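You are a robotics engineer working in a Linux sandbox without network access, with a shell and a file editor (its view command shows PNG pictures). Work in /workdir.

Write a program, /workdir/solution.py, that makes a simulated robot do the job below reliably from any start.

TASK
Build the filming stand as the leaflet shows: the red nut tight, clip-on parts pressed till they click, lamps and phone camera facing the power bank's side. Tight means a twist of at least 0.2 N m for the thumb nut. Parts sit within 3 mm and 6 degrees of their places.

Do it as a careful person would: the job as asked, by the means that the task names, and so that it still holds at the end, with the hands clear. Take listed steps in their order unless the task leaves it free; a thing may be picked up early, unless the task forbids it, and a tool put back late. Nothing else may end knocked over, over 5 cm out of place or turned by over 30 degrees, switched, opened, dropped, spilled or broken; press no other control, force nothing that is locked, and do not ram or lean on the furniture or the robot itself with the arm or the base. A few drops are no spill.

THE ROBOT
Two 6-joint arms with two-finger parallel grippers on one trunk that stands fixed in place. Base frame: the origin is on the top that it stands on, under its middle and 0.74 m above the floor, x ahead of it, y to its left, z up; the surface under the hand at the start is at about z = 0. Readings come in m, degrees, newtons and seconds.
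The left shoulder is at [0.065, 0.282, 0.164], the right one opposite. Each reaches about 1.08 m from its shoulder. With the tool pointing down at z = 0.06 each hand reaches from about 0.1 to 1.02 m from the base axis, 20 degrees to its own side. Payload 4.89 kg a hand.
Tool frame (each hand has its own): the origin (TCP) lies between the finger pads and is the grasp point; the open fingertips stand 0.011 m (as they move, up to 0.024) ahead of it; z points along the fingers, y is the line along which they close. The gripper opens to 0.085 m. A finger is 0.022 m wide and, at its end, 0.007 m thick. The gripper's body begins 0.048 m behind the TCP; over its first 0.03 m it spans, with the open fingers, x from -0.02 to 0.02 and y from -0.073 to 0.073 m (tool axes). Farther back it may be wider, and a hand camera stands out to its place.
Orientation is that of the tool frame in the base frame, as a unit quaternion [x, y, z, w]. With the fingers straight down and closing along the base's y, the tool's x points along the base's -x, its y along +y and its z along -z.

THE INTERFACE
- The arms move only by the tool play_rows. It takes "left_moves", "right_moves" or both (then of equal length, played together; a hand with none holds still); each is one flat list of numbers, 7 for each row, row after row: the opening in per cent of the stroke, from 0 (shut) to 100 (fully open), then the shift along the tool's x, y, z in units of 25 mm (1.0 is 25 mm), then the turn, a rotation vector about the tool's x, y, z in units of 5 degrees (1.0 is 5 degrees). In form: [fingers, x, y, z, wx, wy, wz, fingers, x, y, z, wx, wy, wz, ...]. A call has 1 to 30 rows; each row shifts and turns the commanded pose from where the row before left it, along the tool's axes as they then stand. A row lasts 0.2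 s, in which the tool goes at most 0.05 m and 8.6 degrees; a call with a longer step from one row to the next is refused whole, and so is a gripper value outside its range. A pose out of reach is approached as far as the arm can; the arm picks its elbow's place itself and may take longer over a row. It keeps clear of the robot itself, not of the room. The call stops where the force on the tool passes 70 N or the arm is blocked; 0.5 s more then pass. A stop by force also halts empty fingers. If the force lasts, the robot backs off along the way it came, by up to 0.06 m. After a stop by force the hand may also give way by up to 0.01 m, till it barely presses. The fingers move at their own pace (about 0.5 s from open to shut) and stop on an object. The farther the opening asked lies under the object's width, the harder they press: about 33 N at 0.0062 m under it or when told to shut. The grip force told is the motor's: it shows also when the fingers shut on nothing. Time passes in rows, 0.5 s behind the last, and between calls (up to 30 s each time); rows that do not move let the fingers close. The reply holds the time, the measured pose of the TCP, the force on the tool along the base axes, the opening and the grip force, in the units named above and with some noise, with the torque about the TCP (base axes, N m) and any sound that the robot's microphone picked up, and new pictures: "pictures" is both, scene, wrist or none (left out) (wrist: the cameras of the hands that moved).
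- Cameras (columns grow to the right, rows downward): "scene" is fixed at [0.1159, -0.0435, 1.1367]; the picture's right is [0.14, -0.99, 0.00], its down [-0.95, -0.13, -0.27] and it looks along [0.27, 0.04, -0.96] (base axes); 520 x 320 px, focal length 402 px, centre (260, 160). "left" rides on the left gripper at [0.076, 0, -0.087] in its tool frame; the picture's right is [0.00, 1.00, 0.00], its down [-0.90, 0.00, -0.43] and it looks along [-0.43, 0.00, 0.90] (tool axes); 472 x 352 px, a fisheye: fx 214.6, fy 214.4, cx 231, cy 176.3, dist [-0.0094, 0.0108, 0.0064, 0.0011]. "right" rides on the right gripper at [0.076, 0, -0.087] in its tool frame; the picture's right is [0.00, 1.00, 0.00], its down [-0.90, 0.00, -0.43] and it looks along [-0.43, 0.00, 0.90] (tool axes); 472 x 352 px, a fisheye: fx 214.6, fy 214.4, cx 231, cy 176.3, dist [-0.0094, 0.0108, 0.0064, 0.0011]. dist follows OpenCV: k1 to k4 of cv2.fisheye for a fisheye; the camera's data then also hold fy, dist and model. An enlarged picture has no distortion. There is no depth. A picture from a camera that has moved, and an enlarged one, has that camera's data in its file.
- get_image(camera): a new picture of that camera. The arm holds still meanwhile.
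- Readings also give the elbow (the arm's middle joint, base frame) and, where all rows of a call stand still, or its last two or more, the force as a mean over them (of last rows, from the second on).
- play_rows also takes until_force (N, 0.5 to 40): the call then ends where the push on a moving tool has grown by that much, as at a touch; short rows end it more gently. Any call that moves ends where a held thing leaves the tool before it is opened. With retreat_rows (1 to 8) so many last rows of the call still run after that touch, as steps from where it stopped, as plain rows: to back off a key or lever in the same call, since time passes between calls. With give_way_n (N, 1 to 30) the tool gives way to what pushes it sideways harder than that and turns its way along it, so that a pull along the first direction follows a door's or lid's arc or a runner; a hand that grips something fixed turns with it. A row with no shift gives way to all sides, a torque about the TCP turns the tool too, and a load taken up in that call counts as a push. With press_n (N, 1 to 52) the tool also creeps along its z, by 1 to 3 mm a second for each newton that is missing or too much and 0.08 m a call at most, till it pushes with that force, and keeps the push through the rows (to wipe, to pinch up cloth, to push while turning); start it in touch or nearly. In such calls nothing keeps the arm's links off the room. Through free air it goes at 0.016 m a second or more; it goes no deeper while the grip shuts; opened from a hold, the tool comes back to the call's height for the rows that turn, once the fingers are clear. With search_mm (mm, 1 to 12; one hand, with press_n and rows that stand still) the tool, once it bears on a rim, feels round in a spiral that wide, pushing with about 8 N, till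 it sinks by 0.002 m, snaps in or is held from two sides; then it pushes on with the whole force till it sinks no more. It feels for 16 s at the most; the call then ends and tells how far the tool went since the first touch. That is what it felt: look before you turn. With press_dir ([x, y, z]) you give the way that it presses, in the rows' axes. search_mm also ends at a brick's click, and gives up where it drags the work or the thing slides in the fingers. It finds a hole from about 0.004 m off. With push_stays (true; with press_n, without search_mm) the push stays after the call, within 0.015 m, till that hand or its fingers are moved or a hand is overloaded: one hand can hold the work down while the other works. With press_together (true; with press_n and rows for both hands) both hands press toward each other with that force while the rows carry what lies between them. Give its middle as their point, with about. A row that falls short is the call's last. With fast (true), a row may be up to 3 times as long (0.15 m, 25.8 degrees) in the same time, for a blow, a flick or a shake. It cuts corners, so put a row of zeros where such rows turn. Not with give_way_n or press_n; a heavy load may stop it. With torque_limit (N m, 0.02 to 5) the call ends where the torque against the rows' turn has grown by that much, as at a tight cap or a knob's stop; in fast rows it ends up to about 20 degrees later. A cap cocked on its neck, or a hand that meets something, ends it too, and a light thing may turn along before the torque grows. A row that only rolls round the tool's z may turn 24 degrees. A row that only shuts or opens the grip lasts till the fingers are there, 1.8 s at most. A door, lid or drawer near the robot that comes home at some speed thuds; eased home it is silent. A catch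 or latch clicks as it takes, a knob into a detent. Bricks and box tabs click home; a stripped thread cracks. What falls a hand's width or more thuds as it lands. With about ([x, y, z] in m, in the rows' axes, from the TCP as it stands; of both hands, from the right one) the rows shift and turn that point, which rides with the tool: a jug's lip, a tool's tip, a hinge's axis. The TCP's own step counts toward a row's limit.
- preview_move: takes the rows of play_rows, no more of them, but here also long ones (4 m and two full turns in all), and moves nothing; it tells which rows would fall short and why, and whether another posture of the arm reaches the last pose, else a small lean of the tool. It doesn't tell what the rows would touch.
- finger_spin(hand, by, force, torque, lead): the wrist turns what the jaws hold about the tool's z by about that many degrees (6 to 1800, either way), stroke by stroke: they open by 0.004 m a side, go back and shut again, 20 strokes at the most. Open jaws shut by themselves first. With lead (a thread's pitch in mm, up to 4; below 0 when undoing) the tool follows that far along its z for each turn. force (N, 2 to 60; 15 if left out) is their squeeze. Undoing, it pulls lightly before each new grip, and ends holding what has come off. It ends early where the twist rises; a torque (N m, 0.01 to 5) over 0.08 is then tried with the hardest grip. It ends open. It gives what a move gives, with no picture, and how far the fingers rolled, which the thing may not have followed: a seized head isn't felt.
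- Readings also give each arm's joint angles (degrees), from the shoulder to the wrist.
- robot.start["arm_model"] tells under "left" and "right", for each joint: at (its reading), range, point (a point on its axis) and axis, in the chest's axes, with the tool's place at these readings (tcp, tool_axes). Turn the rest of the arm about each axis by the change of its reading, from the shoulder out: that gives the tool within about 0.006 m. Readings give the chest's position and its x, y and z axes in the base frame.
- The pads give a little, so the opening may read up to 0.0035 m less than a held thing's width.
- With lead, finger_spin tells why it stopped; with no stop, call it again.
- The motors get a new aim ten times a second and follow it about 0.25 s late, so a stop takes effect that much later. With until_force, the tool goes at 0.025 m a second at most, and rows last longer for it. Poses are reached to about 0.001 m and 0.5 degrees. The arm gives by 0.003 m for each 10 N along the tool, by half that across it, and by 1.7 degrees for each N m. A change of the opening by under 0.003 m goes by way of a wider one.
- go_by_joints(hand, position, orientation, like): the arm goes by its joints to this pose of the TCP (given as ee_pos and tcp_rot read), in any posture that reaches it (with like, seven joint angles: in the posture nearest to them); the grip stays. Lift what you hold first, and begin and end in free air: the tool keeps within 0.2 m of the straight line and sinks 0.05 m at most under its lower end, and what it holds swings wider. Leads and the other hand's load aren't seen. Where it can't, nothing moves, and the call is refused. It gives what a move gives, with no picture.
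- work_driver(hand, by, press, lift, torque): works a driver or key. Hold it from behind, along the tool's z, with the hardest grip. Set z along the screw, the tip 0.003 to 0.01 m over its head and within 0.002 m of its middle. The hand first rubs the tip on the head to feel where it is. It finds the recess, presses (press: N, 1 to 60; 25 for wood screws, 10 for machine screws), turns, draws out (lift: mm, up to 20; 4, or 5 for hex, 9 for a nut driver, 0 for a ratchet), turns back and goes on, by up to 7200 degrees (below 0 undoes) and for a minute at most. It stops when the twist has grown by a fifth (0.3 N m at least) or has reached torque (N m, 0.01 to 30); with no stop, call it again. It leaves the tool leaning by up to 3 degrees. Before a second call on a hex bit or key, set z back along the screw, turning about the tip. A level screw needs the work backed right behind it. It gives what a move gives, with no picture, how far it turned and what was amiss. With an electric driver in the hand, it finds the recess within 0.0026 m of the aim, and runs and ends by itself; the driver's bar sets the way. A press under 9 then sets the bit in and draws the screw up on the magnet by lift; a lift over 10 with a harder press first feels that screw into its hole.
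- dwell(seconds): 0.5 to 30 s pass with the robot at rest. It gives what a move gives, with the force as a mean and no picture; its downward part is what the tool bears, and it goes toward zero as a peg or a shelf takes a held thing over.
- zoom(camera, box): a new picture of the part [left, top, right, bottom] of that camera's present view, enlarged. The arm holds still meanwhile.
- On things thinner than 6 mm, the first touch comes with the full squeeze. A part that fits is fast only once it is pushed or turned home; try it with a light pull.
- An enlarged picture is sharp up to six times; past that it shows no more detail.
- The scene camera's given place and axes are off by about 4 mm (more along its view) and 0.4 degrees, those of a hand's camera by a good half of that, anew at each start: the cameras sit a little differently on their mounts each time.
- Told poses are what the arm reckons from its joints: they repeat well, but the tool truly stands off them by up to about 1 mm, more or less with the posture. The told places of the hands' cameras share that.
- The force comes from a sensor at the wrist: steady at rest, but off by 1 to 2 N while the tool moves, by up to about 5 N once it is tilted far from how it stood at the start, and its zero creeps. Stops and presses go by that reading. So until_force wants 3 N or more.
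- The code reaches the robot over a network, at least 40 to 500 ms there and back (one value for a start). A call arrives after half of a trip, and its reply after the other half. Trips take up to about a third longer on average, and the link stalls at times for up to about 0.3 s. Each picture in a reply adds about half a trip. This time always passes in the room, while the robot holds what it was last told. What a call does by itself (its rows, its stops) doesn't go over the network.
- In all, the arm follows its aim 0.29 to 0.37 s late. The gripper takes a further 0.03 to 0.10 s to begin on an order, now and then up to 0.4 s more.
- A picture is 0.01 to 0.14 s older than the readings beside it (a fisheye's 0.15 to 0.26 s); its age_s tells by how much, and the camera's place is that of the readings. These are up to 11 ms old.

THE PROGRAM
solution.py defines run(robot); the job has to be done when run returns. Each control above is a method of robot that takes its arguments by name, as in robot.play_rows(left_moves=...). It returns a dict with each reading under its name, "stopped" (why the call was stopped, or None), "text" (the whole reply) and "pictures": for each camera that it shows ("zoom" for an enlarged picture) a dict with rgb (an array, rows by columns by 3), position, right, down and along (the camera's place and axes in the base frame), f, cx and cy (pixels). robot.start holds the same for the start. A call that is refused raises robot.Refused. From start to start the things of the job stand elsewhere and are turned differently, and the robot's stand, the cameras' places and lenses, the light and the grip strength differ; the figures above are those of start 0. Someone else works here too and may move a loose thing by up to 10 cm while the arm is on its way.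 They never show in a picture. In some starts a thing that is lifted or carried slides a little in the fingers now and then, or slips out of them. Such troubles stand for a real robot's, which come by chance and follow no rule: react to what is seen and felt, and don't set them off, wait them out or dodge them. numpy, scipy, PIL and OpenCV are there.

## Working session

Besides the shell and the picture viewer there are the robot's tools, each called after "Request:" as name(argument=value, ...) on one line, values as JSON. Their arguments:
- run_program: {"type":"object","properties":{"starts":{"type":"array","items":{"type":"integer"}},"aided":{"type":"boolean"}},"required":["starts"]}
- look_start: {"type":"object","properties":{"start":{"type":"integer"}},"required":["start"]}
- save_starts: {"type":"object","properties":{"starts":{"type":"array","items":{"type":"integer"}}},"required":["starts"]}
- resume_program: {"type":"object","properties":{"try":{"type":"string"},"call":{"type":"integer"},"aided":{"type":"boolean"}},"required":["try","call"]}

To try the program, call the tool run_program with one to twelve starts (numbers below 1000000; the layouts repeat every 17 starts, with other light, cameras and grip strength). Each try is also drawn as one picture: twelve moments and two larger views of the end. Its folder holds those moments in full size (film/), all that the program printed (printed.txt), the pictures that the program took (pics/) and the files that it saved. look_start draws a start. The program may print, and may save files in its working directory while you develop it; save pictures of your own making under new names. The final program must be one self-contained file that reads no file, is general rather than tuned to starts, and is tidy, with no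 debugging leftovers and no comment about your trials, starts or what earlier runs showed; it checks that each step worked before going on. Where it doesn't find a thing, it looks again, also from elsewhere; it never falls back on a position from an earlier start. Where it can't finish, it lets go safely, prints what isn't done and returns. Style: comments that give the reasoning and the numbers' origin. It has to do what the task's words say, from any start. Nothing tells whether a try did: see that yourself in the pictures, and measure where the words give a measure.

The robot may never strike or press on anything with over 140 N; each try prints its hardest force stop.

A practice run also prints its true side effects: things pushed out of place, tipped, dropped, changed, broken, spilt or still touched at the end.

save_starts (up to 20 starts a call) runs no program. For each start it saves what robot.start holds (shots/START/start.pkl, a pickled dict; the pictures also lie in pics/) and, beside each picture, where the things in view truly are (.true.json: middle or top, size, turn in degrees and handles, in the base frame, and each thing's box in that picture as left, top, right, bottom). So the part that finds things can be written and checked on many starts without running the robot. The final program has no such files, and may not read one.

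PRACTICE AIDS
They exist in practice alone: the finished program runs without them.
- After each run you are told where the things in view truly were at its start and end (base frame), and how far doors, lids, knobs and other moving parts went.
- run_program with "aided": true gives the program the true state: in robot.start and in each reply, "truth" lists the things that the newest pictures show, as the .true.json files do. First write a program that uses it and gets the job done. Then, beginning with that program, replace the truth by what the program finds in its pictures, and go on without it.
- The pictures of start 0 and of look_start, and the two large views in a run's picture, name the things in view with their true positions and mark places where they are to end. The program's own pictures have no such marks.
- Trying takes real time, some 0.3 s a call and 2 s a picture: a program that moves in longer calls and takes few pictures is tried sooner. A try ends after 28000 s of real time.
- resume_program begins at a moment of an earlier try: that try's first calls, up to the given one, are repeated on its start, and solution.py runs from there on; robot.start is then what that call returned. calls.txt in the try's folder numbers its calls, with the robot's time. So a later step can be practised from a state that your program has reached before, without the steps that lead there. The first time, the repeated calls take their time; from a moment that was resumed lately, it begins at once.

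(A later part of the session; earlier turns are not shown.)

View /tmp/g.png

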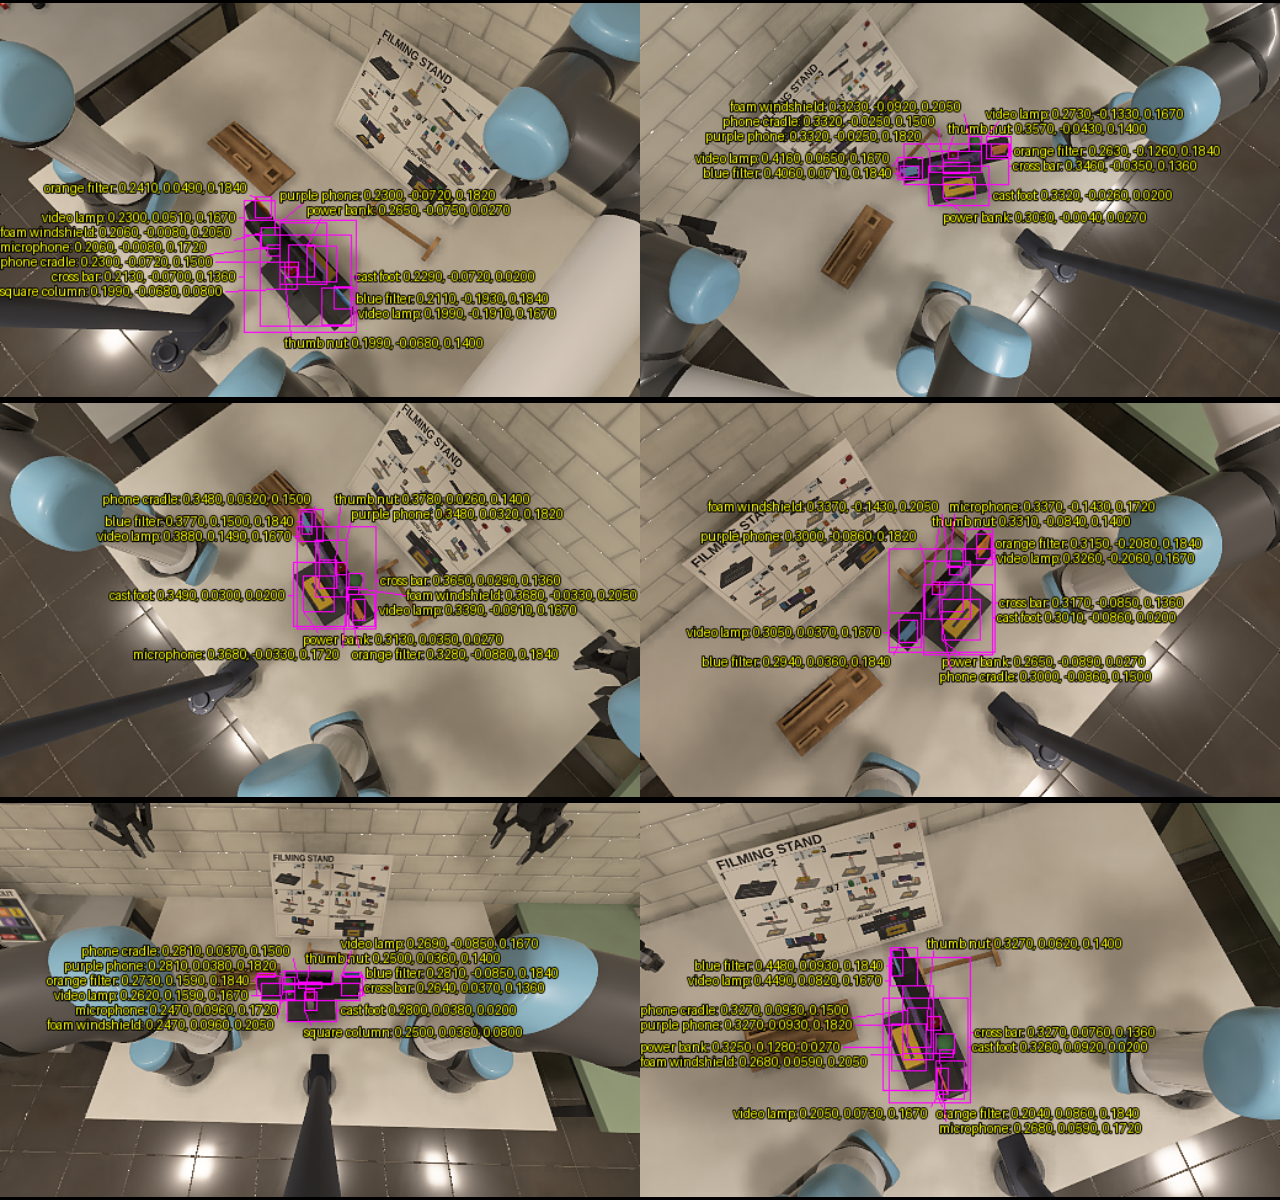

